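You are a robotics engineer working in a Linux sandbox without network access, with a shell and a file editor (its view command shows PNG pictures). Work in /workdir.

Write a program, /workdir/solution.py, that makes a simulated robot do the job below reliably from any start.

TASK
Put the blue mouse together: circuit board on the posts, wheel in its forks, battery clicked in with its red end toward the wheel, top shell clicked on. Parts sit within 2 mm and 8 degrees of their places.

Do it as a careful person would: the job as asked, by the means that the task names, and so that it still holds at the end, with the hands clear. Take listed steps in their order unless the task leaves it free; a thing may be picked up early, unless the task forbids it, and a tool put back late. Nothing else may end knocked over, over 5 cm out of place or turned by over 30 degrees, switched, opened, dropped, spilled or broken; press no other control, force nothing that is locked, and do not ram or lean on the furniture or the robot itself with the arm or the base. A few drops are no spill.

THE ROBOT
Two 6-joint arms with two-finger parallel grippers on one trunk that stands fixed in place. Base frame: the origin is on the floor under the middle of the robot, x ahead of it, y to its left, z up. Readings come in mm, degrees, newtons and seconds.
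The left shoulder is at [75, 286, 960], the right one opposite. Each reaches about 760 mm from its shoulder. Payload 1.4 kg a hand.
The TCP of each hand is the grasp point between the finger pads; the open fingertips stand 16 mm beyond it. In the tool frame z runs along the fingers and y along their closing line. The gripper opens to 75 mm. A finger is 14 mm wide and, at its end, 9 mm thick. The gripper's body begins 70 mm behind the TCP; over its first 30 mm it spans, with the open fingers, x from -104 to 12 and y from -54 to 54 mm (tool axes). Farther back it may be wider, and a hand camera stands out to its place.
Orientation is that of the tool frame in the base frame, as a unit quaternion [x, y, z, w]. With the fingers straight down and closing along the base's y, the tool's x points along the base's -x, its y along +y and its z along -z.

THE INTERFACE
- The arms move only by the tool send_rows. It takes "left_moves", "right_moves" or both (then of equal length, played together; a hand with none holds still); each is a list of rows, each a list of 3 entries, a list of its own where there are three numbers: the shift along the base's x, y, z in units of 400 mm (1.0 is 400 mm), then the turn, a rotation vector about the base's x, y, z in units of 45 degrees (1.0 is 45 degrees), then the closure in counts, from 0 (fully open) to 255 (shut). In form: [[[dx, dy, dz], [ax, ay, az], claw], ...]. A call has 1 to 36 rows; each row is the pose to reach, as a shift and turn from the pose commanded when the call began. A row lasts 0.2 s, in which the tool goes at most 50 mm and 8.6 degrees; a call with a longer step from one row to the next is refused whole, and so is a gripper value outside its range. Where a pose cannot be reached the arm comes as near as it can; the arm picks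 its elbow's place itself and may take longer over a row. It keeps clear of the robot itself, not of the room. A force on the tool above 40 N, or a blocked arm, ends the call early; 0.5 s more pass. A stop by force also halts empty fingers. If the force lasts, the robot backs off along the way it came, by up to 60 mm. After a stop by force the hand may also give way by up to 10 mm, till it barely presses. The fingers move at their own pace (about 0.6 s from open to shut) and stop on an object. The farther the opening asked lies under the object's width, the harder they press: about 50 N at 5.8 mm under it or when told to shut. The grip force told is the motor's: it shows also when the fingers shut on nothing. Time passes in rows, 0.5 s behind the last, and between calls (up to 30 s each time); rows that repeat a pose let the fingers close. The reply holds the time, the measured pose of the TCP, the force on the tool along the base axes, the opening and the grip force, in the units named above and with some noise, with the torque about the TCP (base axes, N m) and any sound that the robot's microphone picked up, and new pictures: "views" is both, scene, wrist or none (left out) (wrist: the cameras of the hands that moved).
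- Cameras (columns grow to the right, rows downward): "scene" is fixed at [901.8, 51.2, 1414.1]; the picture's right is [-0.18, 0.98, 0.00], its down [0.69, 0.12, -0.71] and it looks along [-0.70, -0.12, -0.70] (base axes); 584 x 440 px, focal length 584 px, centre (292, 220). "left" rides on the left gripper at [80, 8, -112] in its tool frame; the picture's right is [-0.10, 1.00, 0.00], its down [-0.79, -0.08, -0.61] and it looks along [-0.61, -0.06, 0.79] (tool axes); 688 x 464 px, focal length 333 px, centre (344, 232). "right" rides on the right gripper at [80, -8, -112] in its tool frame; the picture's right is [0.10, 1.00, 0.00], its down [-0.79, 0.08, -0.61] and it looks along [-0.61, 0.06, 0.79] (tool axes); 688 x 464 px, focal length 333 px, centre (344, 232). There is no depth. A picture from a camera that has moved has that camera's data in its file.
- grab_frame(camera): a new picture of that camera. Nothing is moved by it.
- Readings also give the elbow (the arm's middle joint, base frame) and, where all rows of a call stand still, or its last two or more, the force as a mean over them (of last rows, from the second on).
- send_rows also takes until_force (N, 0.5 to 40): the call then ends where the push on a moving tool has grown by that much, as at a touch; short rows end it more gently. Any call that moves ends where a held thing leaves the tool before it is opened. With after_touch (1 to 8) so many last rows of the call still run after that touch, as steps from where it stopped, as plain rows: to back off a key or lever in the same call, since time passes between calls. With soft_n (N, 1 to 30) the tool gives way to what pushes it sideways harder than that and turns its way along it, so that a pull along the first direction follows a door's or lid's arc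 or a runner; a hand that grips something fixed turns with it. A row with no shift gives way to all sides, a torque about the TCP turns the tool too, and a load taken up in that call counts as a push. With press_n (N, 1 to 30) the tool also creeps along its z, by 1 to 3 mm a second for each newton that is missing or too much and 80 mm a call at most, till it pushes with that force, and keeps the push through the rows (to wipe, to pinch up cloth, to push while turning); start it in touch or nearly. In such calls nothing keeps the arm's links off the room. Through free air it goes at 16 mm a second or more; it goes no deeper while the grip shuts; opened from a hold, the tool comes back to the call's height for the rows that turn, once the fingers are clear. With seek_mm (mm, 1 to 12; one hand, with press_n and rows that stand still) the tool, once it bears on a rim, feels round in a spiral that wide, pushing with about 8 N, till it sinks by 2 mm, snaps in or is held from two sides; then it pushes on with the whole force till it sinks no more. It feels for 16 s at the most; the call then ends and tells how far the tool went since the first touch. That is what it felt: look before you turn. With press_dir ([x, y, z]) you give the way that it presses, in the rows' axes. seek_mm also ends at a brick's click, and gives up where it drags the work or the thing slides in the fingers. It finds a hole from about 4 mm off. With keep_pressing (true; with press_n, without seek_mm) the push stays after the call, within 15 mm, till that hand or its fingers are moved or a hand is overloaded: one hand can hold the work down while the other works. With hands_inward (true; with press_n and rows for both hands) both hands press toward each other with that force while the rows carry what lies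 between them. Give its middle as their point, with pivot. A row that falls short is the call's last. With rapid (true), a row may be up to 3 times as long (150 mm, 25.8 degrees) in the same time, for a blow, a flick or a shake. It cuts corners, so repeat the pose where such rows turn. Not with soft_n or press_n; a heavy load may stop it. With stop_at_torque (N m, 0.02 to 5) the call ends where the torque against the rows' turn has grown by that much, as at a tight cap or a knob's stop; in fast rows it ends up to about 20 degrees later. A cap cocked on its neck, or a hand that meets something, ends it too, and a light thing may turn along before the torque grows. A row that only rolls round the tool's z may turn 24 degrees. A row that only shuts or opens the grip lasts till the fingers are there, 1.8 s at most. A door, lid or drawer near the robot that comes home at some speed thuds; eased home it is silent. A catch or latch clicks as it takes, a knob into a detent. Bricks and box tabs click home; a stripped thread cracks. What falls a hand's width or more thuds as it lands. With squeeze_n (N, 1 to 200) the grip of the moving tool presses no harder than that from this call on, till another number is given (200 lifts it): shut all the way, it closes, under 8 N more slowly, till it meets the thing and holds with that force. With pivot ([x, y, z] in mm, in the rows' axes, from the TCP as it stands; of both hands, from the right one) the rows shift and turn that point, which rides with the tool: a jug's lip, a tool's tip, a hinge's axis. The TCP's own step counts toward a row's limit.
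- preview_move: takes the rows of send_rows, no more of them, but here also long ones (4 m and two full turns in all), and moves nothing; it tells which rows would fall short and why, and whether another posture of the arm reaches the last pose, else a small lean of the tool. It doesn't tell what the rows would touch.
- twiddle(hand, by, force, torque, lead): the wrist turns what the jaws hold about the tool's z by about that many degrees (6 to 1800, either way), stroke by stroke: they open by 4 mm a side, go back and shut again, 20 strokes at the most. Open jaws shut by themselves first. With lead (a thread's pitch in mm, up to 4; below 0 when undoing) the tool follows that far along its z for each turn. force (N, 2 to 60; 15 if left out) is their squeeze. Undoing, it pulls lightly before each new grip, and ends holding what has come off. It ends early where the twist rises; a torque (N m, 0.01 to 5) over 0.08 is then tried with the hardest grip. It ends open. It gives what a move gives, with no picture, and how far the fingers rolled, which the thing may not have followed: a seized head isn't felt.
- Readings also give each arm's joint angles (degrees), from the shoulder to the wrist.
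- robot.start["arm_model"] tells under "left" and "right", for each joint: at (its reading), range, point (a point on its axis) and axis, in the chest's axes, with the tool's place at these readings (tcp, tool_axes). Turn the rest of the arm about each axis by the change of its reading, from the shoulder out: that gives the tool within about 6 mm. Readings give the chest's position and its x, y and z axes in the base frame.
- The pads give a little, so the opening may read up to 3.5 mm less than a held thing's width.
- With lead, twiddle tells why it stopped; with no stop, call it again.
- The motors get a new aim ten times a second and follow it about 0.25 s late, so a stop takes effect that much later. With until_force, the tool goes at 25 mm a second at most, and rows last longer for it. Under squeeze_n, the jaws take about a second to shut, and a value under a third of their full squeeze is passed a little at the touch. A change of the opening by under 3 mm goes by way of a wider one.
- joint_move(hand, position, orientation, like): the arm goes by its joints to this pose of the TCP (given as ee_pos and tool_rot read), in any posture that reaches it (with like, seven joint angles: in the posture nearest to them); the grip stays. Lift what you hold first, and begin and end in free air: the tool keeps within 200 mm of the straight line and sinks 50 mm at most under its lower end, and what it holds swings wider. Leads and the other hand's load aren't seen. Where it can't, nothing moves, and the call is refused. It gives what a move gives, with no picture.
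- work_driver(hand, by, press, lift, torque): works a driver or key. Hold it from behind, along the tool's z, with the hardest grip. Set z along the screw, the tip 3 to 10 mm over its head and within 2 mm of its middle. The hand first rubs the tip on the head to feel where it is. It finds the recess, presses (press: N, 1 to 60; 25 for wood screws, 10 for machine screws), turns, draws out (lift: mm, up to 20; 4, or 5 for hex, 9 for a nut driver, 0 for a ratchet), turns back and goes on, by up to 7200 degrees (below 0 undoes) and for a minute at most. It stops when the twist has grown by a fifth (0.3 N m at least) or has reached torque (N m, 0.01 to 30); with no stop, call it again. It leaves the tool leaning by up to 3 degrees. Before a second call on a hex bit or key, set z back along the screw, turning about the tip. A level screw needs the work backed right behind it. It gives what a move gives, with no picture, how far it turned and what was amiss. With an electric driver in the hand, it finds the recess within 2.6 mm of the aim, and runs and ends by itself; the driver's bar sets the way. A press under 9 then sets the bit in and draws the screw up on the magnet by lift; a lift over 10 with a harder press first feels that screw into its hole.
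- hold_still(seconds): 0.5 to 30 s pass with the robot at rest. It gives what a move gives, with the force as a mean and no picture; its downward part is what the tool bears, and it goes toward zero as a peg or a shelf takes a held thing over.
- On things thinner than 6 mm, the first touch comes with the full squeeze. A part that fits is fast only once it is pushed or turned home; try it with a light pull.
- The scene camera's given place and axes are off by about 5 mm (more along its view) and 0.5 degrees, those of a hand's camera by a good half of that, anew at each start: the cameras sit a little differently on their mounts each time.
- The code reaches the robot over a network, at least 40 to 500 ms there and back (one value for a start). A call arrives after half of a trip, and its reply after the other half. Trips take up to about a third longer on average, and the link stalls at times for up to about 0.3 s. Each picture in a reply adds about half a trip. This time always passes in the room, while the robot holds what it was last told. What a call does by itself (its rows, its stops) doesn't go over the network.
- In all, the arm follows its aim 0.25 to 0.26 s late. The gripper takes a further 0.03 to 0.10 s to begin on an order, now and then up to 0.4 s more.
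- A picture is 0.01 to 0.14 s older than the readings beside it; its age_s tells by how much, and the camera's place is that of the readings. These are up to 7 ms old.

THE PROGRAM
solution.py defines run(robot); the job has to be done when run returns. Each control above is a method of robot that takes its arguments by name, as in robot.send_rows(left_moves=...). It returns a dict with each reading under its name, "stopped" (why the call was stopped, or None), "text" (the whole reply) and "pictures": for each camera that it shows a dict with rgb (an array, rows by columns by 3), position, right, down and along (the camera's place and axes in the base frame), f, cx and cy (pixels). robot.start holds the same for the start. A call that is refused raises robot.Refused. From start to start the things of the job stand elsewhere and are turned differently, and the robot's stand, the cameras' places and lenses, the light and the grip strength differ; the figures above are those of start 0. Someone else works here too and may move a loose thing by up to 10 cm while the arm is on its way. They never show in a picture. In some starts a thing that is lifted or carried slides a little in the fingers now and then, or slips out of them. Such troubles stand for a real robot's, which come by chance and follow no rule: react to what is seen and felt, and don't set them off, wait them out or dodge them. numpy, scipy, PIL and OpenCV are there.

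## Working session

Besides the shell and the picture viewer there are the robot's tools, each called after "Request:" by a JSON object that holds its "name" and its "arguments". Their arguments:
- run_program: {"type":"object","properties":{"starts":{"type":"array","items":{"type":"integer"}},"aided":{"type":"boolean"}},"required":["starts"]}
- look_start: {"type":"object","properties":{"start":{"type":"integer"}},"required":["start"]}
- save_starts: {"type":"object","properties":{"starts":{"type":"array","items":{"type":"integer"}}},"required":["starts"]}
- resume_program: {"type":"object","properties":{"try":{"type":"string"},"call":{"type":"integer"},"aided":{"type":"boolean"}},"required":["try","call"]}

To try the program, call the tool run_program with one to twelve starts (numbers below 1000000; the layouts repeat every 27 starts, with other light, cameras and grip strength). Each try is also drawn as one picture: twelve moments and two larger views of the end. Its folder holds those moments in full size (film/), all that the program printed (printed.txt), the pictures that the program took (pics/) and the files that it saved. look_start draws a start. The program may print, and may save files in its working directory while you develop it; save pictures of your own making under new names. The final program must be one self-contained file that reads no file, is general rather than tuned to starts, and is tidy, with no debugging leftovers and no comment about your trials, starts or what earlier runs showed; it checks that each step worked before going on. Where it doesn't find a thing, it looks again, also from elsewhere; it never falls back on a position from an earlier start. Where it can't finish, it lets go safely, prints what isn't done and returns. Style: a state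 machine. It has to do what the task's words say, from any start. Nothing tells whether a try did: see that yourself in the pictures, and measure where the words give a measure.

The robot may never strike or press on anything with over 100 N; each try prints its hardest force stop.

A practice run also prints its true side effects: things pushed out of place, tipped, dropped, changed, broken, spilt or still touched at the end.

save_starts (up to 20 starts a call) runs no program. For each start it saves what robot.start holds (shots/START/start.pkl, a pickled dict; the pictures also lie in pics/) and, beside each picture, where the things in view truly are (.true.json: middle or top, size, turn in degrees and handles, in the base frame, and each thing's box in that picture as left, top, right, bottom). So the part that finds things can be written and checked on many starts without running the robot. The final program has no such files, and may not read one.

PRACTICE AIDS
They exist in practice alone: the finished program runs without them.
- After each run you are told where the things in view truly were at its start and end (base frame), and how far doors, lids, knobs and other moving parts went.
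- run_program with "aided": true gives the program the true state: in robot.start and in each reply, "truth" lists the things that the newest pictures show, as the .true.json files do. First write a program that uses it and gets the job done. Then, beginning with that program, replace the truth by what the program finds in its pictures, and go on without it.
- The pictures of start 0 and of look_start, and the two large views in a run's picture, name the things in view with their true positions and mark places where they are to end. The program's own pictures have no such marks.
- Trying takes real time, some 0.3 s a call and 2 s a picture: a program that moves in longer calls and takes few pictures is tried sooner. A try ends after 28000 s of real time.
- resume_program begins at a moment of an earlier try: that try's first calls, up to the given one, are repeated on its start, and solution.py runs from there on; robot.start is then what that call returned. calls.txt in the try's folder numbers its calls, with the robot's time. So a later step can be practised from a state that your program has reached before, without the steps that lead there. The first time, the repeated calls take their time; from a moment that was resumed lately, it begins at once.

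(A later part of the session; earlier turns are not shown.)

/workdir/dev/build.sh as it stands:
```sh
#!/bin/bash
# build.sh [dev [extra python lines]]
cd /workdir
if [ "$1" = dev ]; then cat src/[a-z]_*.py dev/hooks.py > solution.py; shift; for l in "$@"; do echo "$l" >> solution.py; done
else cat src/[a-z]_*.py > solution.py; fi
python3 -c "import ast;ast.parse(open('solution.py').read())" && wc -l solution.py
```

```bash
cd /workdir; cat dev/hooks.py; tail -3 solution.py; cat dev/sum.sh dev/log.sh
```

```text
# ================= development hooks
import pickle as _pk, time as _tm, os as _os, traceback as _tb, re as _re
np.set_printoptions(precision=1, suppress=True, linewidth=170)
RESUME = None
import builtins as _bi
_OUT=[]
def print(*a):
    t=' '.join(map(str,a)); _OUT.append(t)
    if not t.startswith(('  ','==')): _bi.print(t[:1500])
VERBOSE = 1
class _Spy:
    def __init__(s, robot): s._r=robot; s.start=robot.start; s.Refused=robot.Refused; s.calls=0; s.log=[]; s.t=0; s.truth=None
    def __getstate__(s): return dict(calls=s.calls,t=s.t)
    def __setstate__(s,d): s.__dict__.update(d)
    def __getattr__(s, name):
        if name.startswith('_'): raise AttributeError(name)
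        def call(**k):
            s.calls+=1; r=getattr(s._r,name)(**k); s.t=r.get('time_s',s.t); s.last=r
            if r.get('truth'): s.truth=r['truth']
            s.log.append((s.calls,name,k,{a:b for a,b in r.items() if a!='pictures'}))
            extra=[l for l in r['text'].split('\n') if l.strip() and not _re.match(r'(time_s|left_|right_|chest|left joints allow|right joints allow)',l) and name!='grab_frame' and not l.startswith('stops so far')]
            if extra: print('      #%d'%s.calls,' / '.join(extra)[:400])
            return r
        return call
_D=dict(views=[],looks=[],cur=None,n=0)
def _overlay(pic,model,frame,others,txt,ok):
    c=pic.project(apply(frame,(model.points.min(0)+model.points.max(0))/2)); s=float(np.clip(230/(model.length*pic.focal/max(frame[2,3],50)),1.2,4)); box=np.array([330,280])
    lo=c-box/2/s; im0=(255*(pic.rgb[:,:,::-1]/255.)**.75).astype(np.uint8)
    im=cv2.warpAffine(im0,np.array([[s,0,-lo[0]*s],[0,s,-lo[1]*s]]),(330,280),flags=cv2.INTER_CUBIC)
    e=Edges(pic,model,frame,others)
    if len(e):
        e.scan(3); w=e.match(np.zeros(len(e)),1.2)[1]
        for u,ww in zip((e.pixels-lo)*s,w): cv2.circle(im,tuple(np.round(u*8).astype(int)),6,(0,255,0) if ww>0.2 else (0,0,255),-1,cv2.LINE_AA,3)
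    cv2.putText(im,txt,(3,14),0,0.45,(0,0,0),3); cv2.putText(im,txt,(3,14),0,0.45,(0,255,255) if ok else (0,0,255),1)
    _D['views'].append(im)
def _wrap(cls,name):
    def deco(f):
        old=getattr(cls,name); setattr(cls,name,lambda self,*a,**k: f(old,self,*a,**k))
    return deco
_S=[]
@_wrap(Sighting,'__init__')
def _(old,s,*a,**k): old(s,*a,**k); s.taken=False; _S.append(s)
@_wrap(Sighting,'accept')
def _(old,s): old(s); s.taken=True
def _say(s): return '%s%.2f s%.1f d%.1f n%d'%('*' if s.taken else '',s.score,s.surprise,np.linalg.norm(s.fit.frame[:3,3]-s.guess[:3,3]),s.fit.count)
@_wrap(Workplace,'look')
def _(old,w,*a,**k):
    _S.clear(); old(w,*a,**k); _D['n']=w.robot.calls
    raw=w.robot.last['pictures'][w.camera.split()[0]]
    _D['looks'].append(dict(call=w.robot.calls,state=_D['cur'],camera=w.camera,raw=raw,belief=_pk.dumps((w.belief,[p.name for p in w.known])),seated=[p.name for p in w.seated]))
    if VERBOSE: print('    look #%d %s'%(w.robot.calls,w.camera),*['fingers '+_say(s) for s in _S])
@_wrap(Workplace,'spot')
def _(old,w,part,*a,**k):
    _S.clear(); t=_tm.process_time(); ok=old(w,part,*a,**k)
    s=next((s for s in _S if s.taken),None) or max(_S,key=lambda s:s.score)
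    rel=difference(pose(part.seat),w.belief.between(BASE.name,part.name).frame)*[1,1,1,57.3,57.3,57.3] if part.seat and BASE in w.known else w.place_of(part)[:3,3]
    if VERBOSE: print('      %-13s'%part.name,'ok ' if ok else 'NO ',' | '.join(map(_say,_S)),rel,'%.1fs'%(_tm.process_time()-t))
    _overlay(w.picture,s.model,s.fit.frame,s.others,'#%d %s %s'%(_D['n'],_D['cur'],_say(s)),ok)
    return ok
_recognise=recognise
def recognise(picture,camera,part,model,place,lean,others=()):
    t=_tm.process_time(); f=_recognise(picture,camera,part,model,place,lean,others)
    if VERBOSE: print('      recognise',part.name,place,'%.2f n%d'%(f.score,f.count),(camera@f.frame)[:3,3],'%.1fs'%(_tm.process_time()-t))
    _overlay(picture,model,f.frame,others,'#%d recog %.2f'%(_D['n'],f.score),f.score>SURE)
    return f
@_wrap(Workplace,'shift')
def _(old,w,goal,*a,**k):
    before=w.tool; m=w.miss(goal); r=old(w,goal,*a,**k); a=w.arm
    if VERBOSE: print('    shift #%d'%w.robot.calls,'asked',m,'went',apply(w.tool,FINGERTIP)-apply(before,FINGERTIP),'twist %.1f'%(np.linalg.norm(difference(w.tool,goal)[3:])/DEG),'lead',a.lead(),'F',a.force,'op',a.opening)
    return r
@_wrap(Arm,'exert')
def _(old,a,f,p):
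    before=a.forward(a.joints)[0]; r=old(a,f,p)
    if VERBOSE: print('    exert #%d %.0f'%(a.robot.calls,np.linalg.norm(f)),'went',apply(a.forward(a.joints)[0],FINGERTIP)-apply(before,FINGERTIP),'lead',a.lead(),'F',a.force,'op',a.opening,'gap %.1f'%-_D['m'].work.miss(_D['m'].tool_for(0))[2] if _D['m'].work.held and _D['m'].tries<len(NUDGES) else '')
    return r
@_wrap(Workplace,'travel')
def _(old,w,goal,*a,**k):
    r=old(w,goal,*a,**k); a=w.arm
    if VERBOSE: print('    travel #%d'%w.robot.calls,w.side,goal[:3,3],'miss',w.miss(goal),'q',np.round(a.joints/DEG),'F',a.force)
    return r
@_wrap(Workplace,'grip')
def _(old,w,o,*a,**k):
    r=old(w,o,*a,**k)
    if VERBOSE: print('    grip #%d %.1f ->'%(w.robot.calls,o),w.arm.opening,w.robot.last[w.side+'_grasp_force'],'F',w.arm.force)
    return r
DROP=()
@_wrap(Workplace,'travel')
def _(old,w,goal,*a,**k):
    _D['travels']=_D.get('travels',0)+1
    late=w.held is TOP and int(abs(w.robot.start['left_ee_pos'][1])*10)%3>0
    if w.held and w.held.name in DROP and w.held.name not in _D.setdefault('dropped',[]) and _D['cur']=='carry' and _D['travels']==1+late:
        _D['dropped'].append(w.held.name)
        rng=np.random.default_rng(int(abs(w.robot.start['left_ee_pos'][0])*10)+len(w.held.name)); f=rng.uniform(0,1)
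        step=difference(w.tool,goal); mid=nudge(w.tool,np.r_[f*step[:3],f*step[3:]]); old(w,mid)
        w.grip(w.arm.opening+rng.uniform(4,8)); w.grip(0)
        print('DROPPED',w.held.name,'f=%.2f'%f,'late'*late,apply(inverse(w.place_of(BASE)),w.place_of(w.held)[:3,3]),w.arm.opening)
        raise Trouble('dropped on purpose')
    return old(w,goal,*a,**k)
BURY=None
@_wrap(Assembly,'plan')
def _(old,m):
    w=m.work
    if BURY is None or _D.get('buried') or m.part is not BOARD: return old(m)
    rng=np.random.default_rng(int(abs(w.robot.start['left_ee_pos'][0])*10)); tx=rng.uniform(*BURY); dy=rng.uniform(10,60); yaw=rng.uniform(-25,25)
    _D['buried']=True
    def at(x,y,z,yaw=0): return pose((x,y,w.level+z),turn(yaw*DEG*Z)@DOWN@turn(12*DEG*Y))@pose(-FINGERTIP)
    m.source=w.place_of(BOARD); m.grasp,m.stopover=next(m.ways()); m.stopover=None; m.reach(); m.pick()
    y=w.place_of(BOARD)[1,3]+dy; inhand=w.belief.frames[BOARD.name]
    best=min(((abs(heading(pose((0,0,0),turn(a*DEG*Z))@inverse(inhand)@inverse(pose(rot=DOWN)))-yaw*DEG),a) for a in range(0,360,3)))[1]
    spot=pose((200,y,w.level),turn(best*DEG*Z)); m.stopover=spot; w.travel(pose(15*X)@m.tool_for(HOVER)); m.set_down(); m.stopover=None; m.setbacks.clear()
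    w.grip(0); w.travel(at(250,y,40)); w.steer(at(245,y,14),2,2); w.steer(at(222,y,13),2,2);  w.steer(at(222,y,6),2,1.5)
    w.shift(at(tx+22,y,6)); w.shift(pose((25,0,40))@w.tool); print('BURIED at about %.0f %.0f'%(tx,y)); w.belief.attach(BOARD.name,'bench'); m.setbacks[BOARD]=1
    w.belief.put(BOARD.name,inverse(w.belief['bench'])@m.source,BOARD.spreads(5,5),'bench'); m.grasp=None
    return m.find
class _P(_pk.Pickler):
    def persistent_id(s,o):
        if isinstance(o,Part): return 'part:'+o.name
        if isinstance(o,_Spy): return 'spy'
        if isinstance(o,Picture): return 'none'
        if isinstance(o,type) and globals().get(o.__name__) is o: return 'cls:'+o.__name__
class _U(_pk.Unpickler):
    def persistent_load(s,k):
        if k=='spy': return s.spy
        if k=='none': return None
        if k.startswith('cls:'): return globals()[k[4:]]
        return next(p for p in globals().values() if isinstance(p,Part) and 'part:'+p.name==k)
def _dump(o):
    import io; b=io.BytesIO(); _P(b).dump(o); return b.getvalue()
class _Pk:
    dumps=staticmethod(_dump); dump=staticmethod(_pk.dump); load=staticmethod(_pk.load)
_pk=_Pk
_CK={}
def _trace(name):
    old=getattr(Assembly,name)
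    def new(m):
        spy=m.work.robot; _D['cur']=name; _D['m']=m; _D['travels']=0
        print('== %s %s  #%d t=%.0f cpu=%.0f'%(name,m.part.name if m.part else '',spy.calls,spy.t,_tm.process_time()-_D['t0']),
              *([(m.grasp.side,m.grasp.hold.point,m.grasp.hold.across,m.grasp.hold.spare,m.grasp.facing,m.grasp.pitch,m.grasp.lean,'stopover' if m.stopover is not None else '')] if name=='reach' else []))
        return old(m)
    setattr(Assembly,name,new)
for _n in 'survey find_tub choose find plan pull_out reach make_room pick carry align insert release inspect set_down recover give_up finish'.split(): _trace(_n)
def run(robot):
    import io
    spy=_Spy(robot); _D.update(views=[],looks=[],dropped=[],buried=False,steps=0,t0=_tm.process_time()); _CK.clear()
    try:
        Assembly(spy).run()
    except Exception: print(_tb.format_exc())
    print('END calls %d t=%.0f cpu=%.0f'%(spy.calls,spy.t,_tm.process_time()-_D['t0']))
    open('detail.txt','w').write('\n'.join(_OUT)+'\n'); _OUT.clear()
    _pk.dump(dict(looks=_D['looks'],log=spy.log,start=robot.start),open('log.pkl','wb'))
    v=_D['views']
    for k in range(0,len(v),20):
        ims=v[k:k+20]; ims+=[np.zeros_like(ims[0])]*(-len(ims)%5)
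        cv2.imwrite('fits%d.jpg'%(k//20),np.vstack([np.hstack(ims[i:i+5]) for i in range(0,len(ims),5)]),[1,88])
        ims=v[k:k+20]; ims+=[np.zeros_like(ims[0])]*(-len(ims)%5)
        cv2.imwrite('fits%d.jpg'%(k//20),np.vstack([np.hstack(ims[i:i+5]) for i in range(0,len(ims),5)]),[1,88])
BURY=(160,178)
#!/bin/bash
# sum.sh RUN : one short digest for each start of a run
for d in /workdir/runs/$1*; do echo "--- $(basename $d): $(grep '^END' $d/detail.txt) | $(grep -E '^(The mouse|Not done)' $d/detail.txt)"; grep -E '^(Setback|Traceback)' $d/detail.txt | cut -c1-110 | uniq -c; done
#!/bin/bash
# log.sh RUNDIRPREFIX from to [all]
f=$(ls -d /workdir/runs/$1* | head -1)/detail.txt
if [ -n "$4" ]; then cat $f; else grep -v "^    shift" $f; fi | sed 's/  */ /g; s/\[ /[/g; s/ [0-9.]*s$//' | cut -c1-150 | sed -n "/$2/,/$3/p"
```

```bash
cd /workdir; cat src/i_work*
```

```text
# ---------------------------------------------------------------- looking and moving

SIDES = {"left": 1, "right": -1}
SPINS = (0, 0, 50, -50)                                 # of the hand about a place that it looks at, in degrees


class Trouble(Exception):
    """A step has not worked."""


class Workplace:
    """The arms and cameras, used in terms of where things truly are."""

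    def __init__(self, robot):
        self.robot = robot
        self.arms = {side: Arm(robot, side) for side in SIDES}
        self.overview = Picture(robot.start["pictures"]["scene"])
        names = [part.name for part in (TUB, BASE, *ORDER)] + [side + " fingers" for side in SIDES]
        self.belief = Belief(self.arms, self.overview.frame, names)
        for side in SIDES:
            self.belief.put(side + " fingers", np.eye(4), 0, side)
        self.known, self.fallen, self.parked = set(), set(), set()
        self.seated, self.held = (), None
        self.side = "left"
        self.picture, self.camera = self.overview, "scene camera"

    @property
    def arm(self):
        return self.arms[self.side]

    @property
    def tool(self):
        return self.belief[self.side]

    @property
    def level(self):
        return self.belief["bench"][2, 3]

    def place_of(self, part):
        return self.belief[part.name]

    # ---- looking

    def look(self):
        """Takes a picture with the working hand's camera; empty fingers in it show how the camera sits."""
        self.picture = Picture(self.robot.grab_frame(camera=self.side)["pictures"][self.side])
        self.camera = self.side + " camera"
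        self.arm.sharpen(self.picture.frame @ inverse(self.arm.mount))
        self.belief.advance(self.side)
        if not self.held:
            fingers = Sighting(self.belief, self.picture, self.camera, self.side + " fingers",
                               gripper(self.arm.opening)).seek()
            if fingers.score > CLEAR and fingers.surprise < 5:
                fingers.accept()

    def look_over(self, afresh=False):
        """Turns to the scene camera's picture: the last one, or a new one with the arms out of the way."""
        if afresh:
            self.park()
            self.overview = Picture(self.robot.grab_frame(camera="scene")["pictures"]["scene"])
        self.picture, self.camera = self.overview, "scene camera"

    def model_of(self, part):
        return assembled(self.seated) if part is BASE else part.model

    def in_the_way(self, part):
        """The other models that may hide some of the part, in the camera's axes.

        A fallen part may lie right against them, so they are then set back along the line of sight.
        """
        depth = 1.08 if part in self.fallen and self.belief.parents.get(part.name) == "bench" else 1
        others = [(other.model, other.name) for other in self.known - {part, BASE, *self.seated}]
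        if BASE in self.known - {part}:
            others.append((assembled(tuple(other for other in self.seated if other is not part)), BASE.name))
        if self.picture is not self.overview:
            others.append((gripper(self.arm.opening), self.side))
        placed = [(model, self.belief.between(self.camera, name).frame * depth) for model, name in others]
        return placed + [(crossbeam(), inverse(self.belief[self.camera]))]

    def spot(self, part, *slacks, expected=True):
        """Fits a known part in the newest picture, with ever more slack; tells whether it is there."""
        others, best = self.in_the_way(part), None
        for slack in slacks or (0,):
            sighting = Sighting(self.belief, self.picture, self.camera, part.name, self.model_of(part),
                                others, slack).seek()
            least = PLAUSIBLE if expected and sighting.surprise < 3 else SURE
            if sighting.score > least and sighting.surprise < 6 and sighting.fit.count > 30:
                if best is None or sighting.merit > best.merit + 0.03:
                    best = sighting
            if best and best.score > CLEAR and best.surprise < 3:
                break
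            expected = False
        if best:
            best.accept()
        return best is not None

    def patches(self, part, near, radius):
        """Where the newest picture shows something like the part, likeliest first."""
        found = blobs(self.picture, self.belief[self.camera], part)
        return [place for _, place in sorted(found, key=lambda blob: blob[0] + np.linalg.norm(blob[1] - near) / radius)]

    def identify(self, part, places, least=SURE - 0.05):
        """Tries to recognise the part at one of these places in the newest picture, and from then on knows it."""
        camera, others = self.belief[self.camera], self.in_the_way(part)
        lean = 20 if part in self.fallen else part.lean
        best = None
        for place in places:
            fit = recognise(self.picture, camera, part, self.model_of(part), place, lean, others)
            if fit.count > 40 and fit.score > least:
                best, least = fit, fit.score
            if least > CLEAR:
                break
        if best is None:
            return False
        frame = camera @ best.frame
        if part is WHEEL and frame[:3, 0] @ self.place_of(BASE)[:3, 0] < 0:
            frame = frame @ pose(rot=turn(np.pi * Z))
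        if lean < 10:
            frame = pose(frame[:3, 3], turn(heading(frame) * Z))
        elif part.axis is not None:
            frame = upright(frame, part.axis)
        rest = -min(part.model.points @ frame[2, :3]) if part in self.fallen else part.rest
        height = self.level + rest + 0.15 * lean
        frame[:3, 3] += (frame[:3, 3] - camera[:3, 3]) * (height - frame[2, 3]) / (frame[2, 3] - camera[2, 3])
        rise = 0.3 if part is BASE else 8 if part in self.fallen else 1 + 0.15 * lean
        self.belief.put(part.name, inverse(self.belief["bench"]) @ frame,
                        part.spreads((15, 15, rise), (lean, lean, 6)), "bench")
        self.known.add(part)
        if not self.spot(part, expected=False) and part is not TUB:
            self.known.discard(part)
        return part in self.known

    def notice(self, parts):
        """Brings up to date which of these loose parts lie in the newest picture, and where."""
        middle = self.tool[:3, 3]
        for part in parts:
            if part in self.known and self.in_view(part) and not self.spot(part, 0, part.spreads(5, 5)):
                self.known.discard(part)
            if part not in self.known:
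                near = [place for place in self.patches(part, middle, 150)[:1] if np.linalg.norm(place - middle) < 190]
                self.identify(part, near)

    def take_bearings(self):
        """Uses the large things in the newest picture to tell where the camera is."""
        for part in (BASE, TUB):
            if part in self.known and self.in_view(part):
                self.spot(part, expected=False)

    def in_view(self, part):
        seen = apply(self.belief.between(self.camera, part.name).frame, part.centre)
        pixel = self.picture.project(seen)
        hand = Drawing(self.picture, [(gripper(self.arm.opening), self.belief.between(self.camera, self.side).frame)])
        return seen[2] < 320 and self.picture.contains(pixel, 20) and hand.cast(pixel[None])[0][0] < 0

    def free_spots(self, part):
        """Places near the bottom shell, on the plain surface that it lies on, that have room for the part."""
        offsets = np.stack(np.meshgrid(*[np.arange(-170.0, 171, 2)] * 2, [0.0]), -1)[:, :, 0]
        places = apply(self.place_of(BASE) @ pose(-BASE.rest * Z), offsets)
        pixels = self.overview.project(apply(inverse(self.belief["scene camera"]), places))
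        grey = cv2.GaussianBlur(self.overview.read(pixels).mean(2), (0, 0), 1)
        rough = cv2.morphologyEx(grey, cv2.MORPH_GRADIENT, np.ones((3, 3))) > 0.13 * grey
        plain = np.uint8(~rough & self.overview.contains(pixels))
        labels, distance = cv2.connectedComponents(plain)[1], np.linalg.norm(offsets, axis=2)
        surface = np.bincount(labels[(plain > 0) & (np.abs(distance - 50) < 10)], minlength=1).argmax()
        room = 2 * cv2.distanceTransform(np.uint8(labels == surface) * plain * (distance < 168), cv2.DIST_L2, 5)
        radius, spots = np.linalg.norm(part.corners[:, :2], axis=1).max(), []
        for _ in range(4):
            row, column = np.unravel_index(room.argmax(), room.shape)
            if room[row, column] > radius and clearance(places[row, column, None], self.boxes(part)) > radius:
                spots.append(places[row, column] + (part.rest - (part is WHEEL)) * Z)
            room[np.linalg.norm(offsets - offsets[row, column], axis=2) < 35] = 0
        return spots

    # ---- moving

    def boxes(self, *ignored):
        """What the hand must keep clear of."""
        return [BEAM] + [(self.place_of(part), part.low, part.high) for part in self.known - {self.held, *ignored}]

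    def outline(self):
        """Points on the underside of the hand and of what it holds, in the tool's axes."""
        points = hand_points(round(self.arm.opening))
        if self.held:
            points = np.vstack([points, apply(self.belief.frames[self.held.name], self.held.corners)])
        return points

    def use(self, side):
        """Makes this the working hand; the other one gets out of the way."""
        for self.side in SIDES.keys() - {side}:
            self.park()
        self.side = side

    def park(self):
        if self.side not in self.parked:
            self.travel(pose((250, 360 * SIDES[self.side], 1005), turn(-15 * DEG * Y) @ DOWN))
            self.parked.add(self.side)

    def raised(self, frame, height, near):
        """Joint angles for a pose lifted to a height, with the fingers swung outward if need be."""
        place = frame[:3, 3] + max(height - frame[2, 3], 0) * Z
        sideways = unit(np.cross(place - self.arm.pivots[0], Z))
        for swing in np.arange(0, 31, 5) * DEG:
            joints = self.belief.joints_for(self.side, pose(place, turn(swing * sideways) @ frame[:3, :3]), near)
            if np.isfinite(strain(self.arm, joints)):
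                return joints
        return near

    def travel(self, goal):
        """Goes up, across and down to a pose, as low as is clear of everything known."""
        end = self.belief.joints_for(self.side, goal)
        if end is None:
            raise Trouble("a pose is out of reach")
        points, boxes, start, level = self.outline(), self.boxes(), self.tool, self.level
        lowest = level + 130 if max(start[2, 3], goal[2, 3]) > level + 180 else min(start[2, 3], goal[2, 3])
        for height in np.arange(lowest, max(lowest, level + 200) + 1, 15):
            route = [self.raised(start, height, self.arm.joints), self.raised(goal, height, end)]
            swept = np.vstack([apply(self.belief.tool_at(self.side, joints), points)
                               for joints in np.linspace(*route, 16)])
            if min(clearance(swept, boxes), swept[:, 2].min() - level - 18) > 22:
                break
        self.parked.discard(self.side)
        self.check(self.arm.follow([*route, end]))
        if self.arm.adrift:
            self.arm.anchor()

    def check(self, reply):
        if reply["stopped"]:
            raise Trouble("the arm was stopped: " + str(reply["stopped"]))
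        if "out of reach" in reply["text"]:
            raise Trouble("the arm fell short of a pose")

    def miss(self, goal):
        """How far the fingertips are from where they would be at the goal."""
        return apply(goal, FINGERTIP) - apply(self.tool, FINGERTIP)

    def shift(self, goal):
        """Moves the command by as much as the tool is from the goal."""
        arm = self.arm
        joints = self.belief.joints_for(self.side, goal, arm.joints)
        if joints is not None:
            joints = arm.solve(arm.forward(joints)[0] @ inverse(arm.forward(arm.joints)[0]) @ arm.aim, joints)
        if joints is None:
            raise Trouble("a pose is out of reach")
        self.check(arm.follow([joints], 12))

    def touches(self):
        """Whether the tool bears on something below it."""
        lead = -self.arm.lead()[2]
        return lead > 10 or lead > 4.5 and self.arm.force[2] > 2.2

    def steer(self, goal, across, upright, tries=3):
        """Brings the tool to a pose nearby, to within so many mm across and in height."""
        before = np.zeros(3)
        for _ in range(tries):
            miss, step = self.miss(goal), difference(self.tool, goal)
            share = 0.5 if miss @ before < -0.4 * before @ before else 0.9      # less after an overshoot
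            if miss[2] < 0 and self.touches():
                break
            if np.linalg.norm(step[3:]) > 1.5 * DEG:
                self.shift(nudge(self.tool, share * step))
            elif np.hypot(*miss[:2]) > across or abs(miss[2]) > upright:
                miss[2] *= abs(miss[2]) > upright
                self.shift(pose(share * miss) @ self.tool)
            else:
                break
            before = miss

    def descend(self, goal, beyond):
        """Goes down the vertical through the goal until the tool touches; tells whether it has."""
        while not self.touches() and self.miss(goal)[2] < beyond:
            self.shift(pose(np.r_[0.6 * np.clip(self.miss(goal)[:2], -1.5, 1.5), -2.5]) @ self.tool)
        return self.touches()

    def push(self, force):
        """Bears straight down with this force."""
        self.check(self.arm.exert(-force * self.tool[2, :3], FINGERTIP))

    def relax(self):
        """Takes the load off the arm without moving it."""
        for _ in range(3):
            lead = self.arm.lead()
            if lead[2] < -1.5 or np.hypot(*lead[:2]) > 3:
                self.arm.exert(np.zeros(3), FINGERTIP)

    def rise(self, height):
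        self.shift(pose(height * Z) @ self.tool)

    def grip(self, opening):
        self.arm.claw = int(np.clip(round(255 * (1 - opening / 75)), 0, 255))
        self.arm.send([self.arm.aim] * 4)

    def viewpoint(self, place, distance, spin):
        """The hand and the pose from which a place on the bench is most easily seen, past what is held."""
        choices = []
        sides, asides = [self.side] if self.held else SIDES, (-75, 75) if self.held is TOP else (0,)
        for side, pitch, aside, yaw in itertools.product(sides, range(30, -50, -10), asides, sorted({spin, *SPINS})):
            toward = place - self.arms[side].pivots[0]
            rot = turn((np.arctan2(toward[1], toward[0]) + yaw * DEG) * Z) @ DOWN @ turn(pitch * DEG * Y)
            goal = pose(place, rot) @ pose(aside * Y - FINGERTIP - distance * Z)
            cost = strain(self.arms[side], self.belief.joints_for(side, goal)) + (pitch / 20) ** 2
            cost += (max(25 - clearance(apply(goal, hand_points(75)), self.boxes()), 0) / 5) ** 2
            eye = (goal @ self.arms[side].mount)[:3, 3]
            cost += 12 * hidden_share(place + at_height(circle(25, 8), 0), eye, self.boxes(BASE, *ORDER))
            choices.append((cost + (side != self.side) + 5 * (yaw != spin) + (yaw not in (0, spin)), side, goal))
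        return min(choices, key=lambda choice: choice[0])

    def peer(self, place, distance, spin=0):
        """Looks at a place with a hand's camera; tells whether that could be done."""
        cost, side, goal = self.viewpoint(place, distance, spin)
        if np.isfinite(cost):
            self.use(side)
            self.arm.claw = 255 if self.held else 0
            self.travel(goal)
            self.look()
        return np.isfinite(cost)
```

```bash
cd /workdir; dev/build.sh dev "BURY=(158,170)"
```

```text
2114 solution.py
```

Request:
{"name": "run_program", "arguments": {"starts": [355,370,372,383,402,397]}}

```text
start 355: the program ran to its end; ended at 443 s after 284 calls; force stops 0; side effects: none; picture: runs/050_start355/film.png
truly, at the start (base frame, mm): mouse circuit board middle [256.0, 174.0, 775.0], turned 24.0 degrees; orange scroll wheel middle [421.0, 195.0, 777.0], turned -45.0 degrees; mouse battery middle [496.0, 70.0, 771.0], turned -45.0 degrees; blue top shell middle [534.0, 11.0, 778.0], turned 123.0 degrees; yellow screwdriver middle [342.0, 410.0, 766.0], turned 129.0 degrees; mouse bottom shell middle [445.0, 120.0, 772.0], turned -45.0 degrees; shallow service tray middle [449.0, 117.0, 770.0], turned -45.0 degrees; screw tub middle [534.0, 297.0, 787.0], turned -45.0 degrees; smartphone middle [422.0, 431.0, 764.0], turned -55.0 degrees; green screwdriver middle [333.0, 563.0, 771.0], turned 43.0 degrees; bench drawer middle [428.0, 195.0, 661.0], slid to 0.0 (shut 0.0, open 300.0); memory stick middle [574.0, 451.0, 823.0], turned -130.0 degrees; eraser middle [424.0, 521.0, 764.0], turned -43.0 degrees; memory stick middle [604.0, 423.0, 827.0], turned 52.0 degrees; memory stick middle [586.0, 453.0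, 820.0], turned 51.0 degrees; memory stick middle [630.0, 404.0, 823.0], turned -130.0 degrees
truly, at the end (base frame, mm): orange scroll wheel middle [470.0, 144.0, 785.0], turned -45.0 degrees; blue top shell middle [447.0, 120.0, 786.0], turned -45.0 degrees; yellow screwdriver middle [342.0, 410.0, 766.0], turned 129.0 degrees; green screwdriver middle [333.0, 563.0, 771.0], turned 43.0 degrees; smartphone middle [422.0, 431.0, 764.0], turned -55.0 degrees; eraser middle [424.0, 521.0, 764.0], turned -43.0 degrees; screw tub middle [534.0, 297.0, 787.0], turned -45.0 degrees; wired mouse middle [497.0, 523.0, 779.0], turned -57.0 degrees; keyboard receiver middle [251.0, 654.0, 789.0], turned 138.0 degrees; monitor plug middle [313.0, 641.0, 767.0], turned 34.0 degrees; memory stick middle [574.0, 451.0, 823.0], turned -130.0 degrees; keypad phone middle [447.0, 584.0, 766.0], turned -58.0 degrees; mouse bottom shell middle [447.0, 120.0, 772.0], turned -45.0 degrees; memory stick middle [586.0, 453.0, 820.0], turned 51.0 degrees; shallow service tray middle [449.0, 117.0, 770.0], turned -45.0 degrees; memory stick middle [589.0, 467.0, 817.0], turned -124.0 degrees
truly, parts that move: bench drawer slides from 0 (shut) to 300 (open) mm: 0 at the start, 0 to 0 on the way, 0 at the end; keyboard tray slides from 0 (shut) to 240 (open) mm: 0 at the start, 0 to 0 on the way, 0 at the end
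BURIED at about 170 189
Setback with the circuit board: it lay too close to the robot.
Setback with the circuit board: it has stopped 6 mm above its seat.
The mouse is put together.
END calls 284 t=443 cpu=26

start 370: the program ran to its end; ended at 455 s after 245 calls; force stops 0; side effects: none; picture: runs/050_start370/film.png
truly, at the start (base frame, mm): mouse circuit board middle [230.0, 164.0, 776.0], turned -138.0 degrees; orange scroll wheel middle [315.0, 89.0, 777.0], turned -45.0 degrees; mouse battery middle [390.0, -36.0, 771.0], turned -45.0 degrees; blue top shell middle [435.0, -81.0, 778.0], turned -45.0 degrees; 6 mm case screw middle [382.0, 212.0, 767.0], turned 114.0 degrees; 8 mm case screw middle [382.0, 193.0, 769.0], turned -135.0 degrees; 6 mm case screw middle [391.0, 202.0, 767.0], turned 163.0 degrees; 6 mm case screw middle [395.0, 212.0, 767.0], turned 51.0 degrees; screw tub middle [428.0, 191.0, 787.0], turned -45.0 degrees; 6 mm case screw middle [397.0, 187.0, 767.0], turned -123.0 degrees; 8 mm case screw middle [411.0, 180.0, 772.0], turned 153.0 degrees; 6 mm case screw middle [398.0, 198.0, 768.0], turned 48.0 degrees; 6 mm case screw middle [403.0, 199.0, 767.0], turned 2.0 degrees; 8 mm case screw middle [420.0, 175.0, 773.0], turned -108.0 degrees; 6 mm case screw middle [394.0, 171.0, 767.0], turned -145.0 degrees; 6 mm case screw middle [400.0, 181.0, 767.0], turned 129.0 degrees
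truly, at the end (base frame, mm): orange scroll wheel middle [362.0, 38.0, 785.0], turned -46.0 degrees; blue top shell middle [337.0, 13.0, 786.0], turned -46.0 degrees; smartphone middle [316.0, 325.0, 764.0], turned -55.0 degrees; green screwdriver middle [227.0, 457.0, 771.0], turned 43.0 degrees; yellow screwdriver middle [236.0, 304.0, 766.0], turned 129.0 degrees; eraser middle [318.0, 414.0, 764.0], turned -43.0 degrees; wired mouse middle [391.0, 417.0, 779.0], turned -57.0 degrees; memory stick middle [468.0, 345.0, 823.0], turned -130.0 degrees; keypad phone middle [341.0, 478.0, 766.0], turned -58.0 degrees; memory stick middle [480.0, 346.0, 820.0], turned 51.0 degrees; memory stick middle [483.0, 361.0, 817.0], turned -124.0 degrees; memory stick middle [489.0, 369.0, 814.0], turned -124.0 degrees; memory stick middle [498.0, 317.0, 827.0], turned 52.0 degrees; memory stick middle [497.0, 377.0, 812.0], turned -124.0 degrees; 6 mm case screw middle [417.0, 244.0, 767.0], turned 36.0 degrees; memory stick middle [501.0, 383.0, 811.0], turned -124.0 degrees
truly, parts that move: bench drawer slides from 0 (shut) to 300 (open) mm: 0 at the start, 0 to 0 on the way, 0 at the end
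BURIED at about 167 194
Setback with the circuit board: it lay too close to the robot.
The mouse is put together.
END calls 245 t=455 cpu=27

start 372: the program ran to its end; ended at 436 s after 269 calls; force stops 0; side effects: none; picture: runs/050_start372/film.png
truly, at the start (base frame, mm): mouse circuit board middle [265.0, 168.0, 769.0], turned -65.0 degrees; orange scroll wheel middle [421.0, 124.0, 777.0], turned -45.0 degrees; mouse battery middle [496.0, -1.0, 771.0], turned -45.0 degrees; blue top shell middle [541.0, -46.0, 778.0], turned -45.0 degrees; mouse bottom shell middle [445.0, 50.0, 772.0], turned -45.0 degrees; shallow service tray middle [449.0, 46.0, 770.0], turned -45.0 degrees; yellow screwdriver middle [342.0, 340.0, 766.0], turned 129.0 degrees; screw tub middle [534.0, 226.0, 787.0], turned -45.0 degrees; 8 mm case screw middle [537.0, 221.0, 773.0], turned 155.0 degrees; smartphone middle [422.0, 360.0, 764.0], turned -55.0 degrees; bench drawer middle [428.0, 124.0, 661.0], slid to 0.0 (shut 0.0, open 300.0); green screwdriver middle [333.0, 492.0, 771.0], turned 43.0 degrees; eraser middle [424.0, 450.0, 764.0], turned -43.0 degrees; memory stick middle [574.0, 380.0, 823.0], turned -130.0 degrees; memory stick middle [604.0, 352.0, 827.0], turned 52.0 degrees; memory stick middle [586.0, 382.0, 820.0], turned 51.0 degrees
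truly, at the end (base frame, mm): mouse circuit board middle [465.0, 72.0, 779.0], turned -45.0 degrees; orange scroll wheel middle [469.0, 76.0, 785.0], turned -45.0 degrees; mouse battery middle [430.0, 36.0, 774.0], turned -45.0 degrees; blue top shell middle [445.0, 52.0, 786.0], turned -45.0 degrees; green screwdriver middle [333.0, 492.0, 771.0], turned 43.0 degrees; yellow screwdriver middle [342.0, 340.0, 766.0], turned 129.0 degrees; smartphone middle [422.0, 360.0, 764.0], turned -55.0 degrees; keyboard receiver middle [251.0, 583.0, 789.0], turned 138.0 degrees; eraser middle [424.0, 450.0, 764.0], turned -43.0 degrees; monitor plug middle [313.0, 571.0, 767.0], turned 34.0 degrees; keypad phone middle [447.0, 514.0, 766.0], turned -58.0 degrees; wired mouse middle [497.0, 452.0, 779.0], turned -57.0 degrees; memory stick middle [574.0, 380.0, 823.0], turned -130.0 degrees; screw tub middle [534.0, 226.0, 787.0], turned -45.0 degrees; memory stick middle [586.0, 382.0, 820.0], turned 51.0 degrees; processor cooler middle [188.0, 695.0, 802.0], turned -42.0 degrees
truly, parts that move: bench drawer slides from 0 (shut) to 300 (open) mm: 0 at the start, 0 to 0 on the way, 0 at the end; keyboard tray slides from 0 (shut) to 240 (open) mm: 0 at the start, 0 to 0 on the way, 0 at the end
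BURIED at about 169 189
Setback with the circuit board: it lay too close to the robot.
The mouse is put together.
END calls 269 t=436 cpu=37

start 383: the program ran to its end; ended at 343 s after 217 calls; force stops 0; side effects: none; picture: runs/050_start383/film.png
truly, at the start (base frame, mm): mouse circuit board middle [235.0, 188.0, 769.0], turned 88.0 degrees; orange scroll wheel middle [315.0, 89.0, 777.0], turned -45.0 degrees; mouse battery middle [390.0, -36.0, 771.0], turned -45.0 degrees; blue top shell middle [435.0, -81.0, 778.0], turned -45.0 degrees; 8 mm case screw middle [382.0, 193.0, 769.0], turned -135.0 degrees; 6 mm case screw middle [394.0, 171.0, 767.0], turned -145.0 degrees; 6 mm case screw middle [397.0, 187.0, 767.0], turned -123.0 degrees; 6 mm case screw middle [382.0, 212.0, 767.0], turned 114.0 degrees; 6 mm case screw middle [391.0, 202.0, 767.0], turned 163.0 degrees; 8 mm case screw middle [411.0, 179.0, 772.0], turned 153.0 degrees; 6 mm case screw middle [400.0, 181.0, 767.0], turned 129.0 degrees; 8 mm case screw middle [407.0, 153.0, 767.0], turned 60.0 degrees; 8 mm case screw middle [420.0, 175.0, 773.0], turned -108.0 degrees; 8 mm case screw middle [409.0, 169.0, 768.0], turned 166.0 degrees; 8 mm case screw middle [411.0, 158.0, 767.0], turned -108.0 degrees; 6 mm case screw middle [407.0, 175.0, 768.0], turned -98.0 degrees
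truly, at the end (base frame, mm): orange scroll wheel middle [365.0, 36.0, 785.0], turned -46.0 degrees; blue top shell middle [340.0, 14.0, 786.0], turned -46.0 degrees; smartphone middle [316.0, 325.0, 764.0], turned -55.0 degrees; yellow screwdriver middle [236.0, 304.0, 766.0], turned 129.0 degrees; green screwdriver middle [227.0, 457.0, 771.0], turned 43.0 degrees; eraser middle [318.0, 414.0, 764.0], turned -43.0 degrees; memory stick middle [468.0, 344.0, 823.0], turned -130.0 degrees; 6 mm case screw middle [382.0, 212.0, 767.0], turned 114.0 degrees; 6 mm case screw middle [395.0, 212.0, 767.0], turned 51.0 degrees; 6 mm case screw middle [391.0, 202.0, 767.0], turned 163.0 degrees; 8 mm case screw middle [382.0, 193.0, 769.0], turned -135.0 degrees; 6 mm case screw middle [410.0, 217.0, 767.0], turned -83.0 degrees; 6 mm case screw middle [403.0, 199.0, 767.0], turned 2.0 degrees; 6 mm case screw middle [426.0, 222.0, 767.0], turned 125.0 degrees; 6 mm case screw middle [397.0, 187.0, 767.0], turned -123.0 degrees; 6 mm case screw middle [414.0, 203.0, 767.0], turned 91.0 degrees
truly, parts that move: bench drawer slides from 0 (shut) to 300 (open) mm: 0 at the start, 0 to 0 on the way, 0 at the end
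Setback with the circuit board: the arm fell short of a pose.
Setback with the circuit board: the arm fell short of a pose.
Setback with the circuit board: the arm fell short of a pose.
Setback with the circuit board: the arm fell short of a pose.
Setback with the circuit board: the arm fell short of a pose.
Setback with the circuit board: the arm fell short of a pose.
Setback with the top shell: there was no room for a finger beside it.
The mouse is put together.
END calls 217 t=343 cpu=21

start 402: the program ran to its end; ended at 379 s after 238 calls; force stops 0; side effects: none; picture: runs/050_start402/film.png
truly, at the start (base frame, mm): mouse circuit board middle [253.0, 133.0, 769.0], turned -29.0 degrees; orange scroll wheel middle [350.0, 53.0, 777.0], turned -45.0 degrees; mouse battery middle [425.0, -72.0, 771.0], turned -45.0 degrees; blue top shell middle [470.0, -116.0, 778.0], turned -45.0 degrees; yellow screwdriver middle [271.0, 269.0, 766.0], turned 129.0 degrees; mouse bottom shell middle [375.0, -21.0, 772.0], turned -45.0 degrees; shallow service tray middle [378.0, -25.0, 770.0], turned -45.0 degrees; 6 mm case screw middle [432.0, 152.0, 767.0], turned -123.0 degrees; 6 mm case screw middle [431.0, 177.0, 767.0], turned 51.0 degrees; 6 mm case screw middle [433.0, 162.0, 768.0], turned 48.0 degrees; 6 mm case screw middle [436.0, 145.0, 767.0], turned 129.0 degrees; 8 mm case screw middle [446.0, 144.0, 772.0], turned 153.0 degrees; 6 mm case screw middle [442.0, 139.0, 768.0], turned -98.0 degrees; 6 mm case screw middle [445.0, 150.0, 767.0], turned -33.0 degrees; 8 mm case screw middle [456.0, 140.0, 773.0], turned -108.0 degrees; 6 mm case screw middle [445.0, 182.0, 767.0], turned -83.0 degrees
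truly, at the end (base frame, mm): mouse circuit board middle [392.0, -3.0, 779.0], turned -45.0 degrees; orange scroll wheel middle [396.0, 1.0, 785.0], turned -45.0 degrees; mouse battery middle [356.0, -39.0, 774.0], turned -45.0 degrees; blue top shell middle [372.0, -23.0, 786.0], turned -45.0 degrees; green screwdriver middle [262.0, 422.0, 771.0], turned 43.0 degrees; eraser middle [353.0, 379.0, 764.0], turned -43.0 degrees; yellow screwdriver middle [271.0, 269.0, 766.0], turned 129.0 degrees; smartphone middle [351.0, 289.0, 764.0], turned -55.0 degrees; keyboard receiver middle [180.0, 513.0, 789.0], turned 138.0 degrees; monitor plug middle [242.0, 500.0, 767.0], turned 34.0 degrees; keypad phone middle [376.0, 443.0, 766.0], turned -58.0 degrees; wired mouse middle [426.0, 381.0, 779.0], turned -57.0 degrees; memory stick middle [503.0, 309.0, 823.0], turned -130.0 degrees; memory stick middle [396.0, 516.0, 762.0], turned -101.0 degrees; memory stick middle [518.0, 325.0, 817.0], turned -124.0 degrees; memory stick middle [515.0, 311.0, 820.0], turned 51.0 degrees
truly, parts that move: bench drawer slides from 0 (shut) to 300 (open) mm: 0 at the start, 0 to 0 on the way, 0 at the end; Enter key slides from 0 (shut) to 4 (open) mm: -0 at the start, -0 to -0 on the way, -0 at the end
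BURIED at about 168 158
Setback with the circuit board: it lay too close to the robot.
The mouse is put together.
END calls 238 t=379 cpu=33

start 397: the program ran to its end; ended at 413 s after 244 calls; force stops 0; side effects: none; picture: runs/050_start397/film.png
truly, at the start (base frame, mm): mouse circuit board middle [230.0, 164.0, 776.0], turned -138.0 degrees; orange scroll wheel middle [315.0, 89.0, 777.0], turned -45.0 degrees; mouse battery middle [390.0, -36.0, 771.0], turned -45.0 degrees; blue top shell middle [435.0, -81.0, 778.0], turned -45.0 degrees; 6 mm case screw middle [382.0, 212.0, 767.0], turned 114.0 degrees; 8 mm case screw middle [382.0, 193.0, 769.0], turned -135.0 degrees; 6 mm case screw middle [391.0, 202.0, 767.0], turned 163.0 degrees; 6 mm case screw middle [395.0, 212.0, 767.0], turned 51.0 degrees; 6 mm case screw middle [397.0, 187.0, 767.0], turned -123.0 degrees; 6 mm case screw middle [398.0, 197.0, 768.0], turned 48.0 degrees; 6 mm case screw middle [403.0, 199.0, 767.0], turned 2.0 degrees; screw tub middle [429.0, 191.0, 787.0], turned -45.0 degrees; 8 mm case screw middle [411.0, 179.0, 772.0], turned 153.0 degrees; 6 mm case screw middle [410.0, 217.0, 767.0], turned -83.0 degrees; 6 mm case screw middle [400.0, 181.0, 767.0], turned 129.0 degrees; 6 mm case screw middle [394.0, 171.0, 767.0], turned -145.0 degrees
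truly, at the end (base frame, mm): orange scroll wheel middle [364.0, 38.0, 785.0], turned -46.0 degrees; blue top shell middle [339.0, 15.0, 786.0], turned -45.0 degrees; smartphone middle [316.0, 325.0, 764.0], turned -55.0 degrees; yellow screwdriver middle [236.0, 304.0, 766.0], turned 129.0 degrees; green screwdriver middle [227.0, 457.0, 771.0], turned 43.0 degrees; 6 mm case screw middle [399.0, 212.0, 767.0], turned 50.0 degrees; 8 mm case screw middle [385.0, 193.0, 769.0], turned -135.0 degrees; 6 mm case screw middle [414.0, 217.0, 767.0], turned -84.0 degrees; 6 mm case screw middle [407.0, 199.0, 767.0], turned 1.0 degrees; screw tub middle [432.0, 191.0, 787.0], turned -45.0 degrees; 8 mm case screw middle [423.0, 175.0, 773.0], turned -107.0 degrees; 8 mm case screw middle [435.0, 185.0, 772.0], turned 153.0 degrees; 8 mm case screw middle [413.0, 169.0, 768.0], turned 168.0 degrees; 8 mm case screw middle [455.0, 202.0, 772.0], turned 159.0 degrees; 8 mm case screw middle [440.0, 192.0, 769.0], turned -154.0 degrees; mouse bottom shell middle [339.0, 15.0, 772.0], turned -45.0 degrees
truly, parts that move: bench drawer slides from 0 (shut) to 300 (open) mm: 0 at the start, 0 to 0 on the way, 0 at the end
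BURIED at about 164 173
Setback with the circuit board: it lay too close to the robot.
The mouse is put together.
END calls 244 t=413 cpu=28
```

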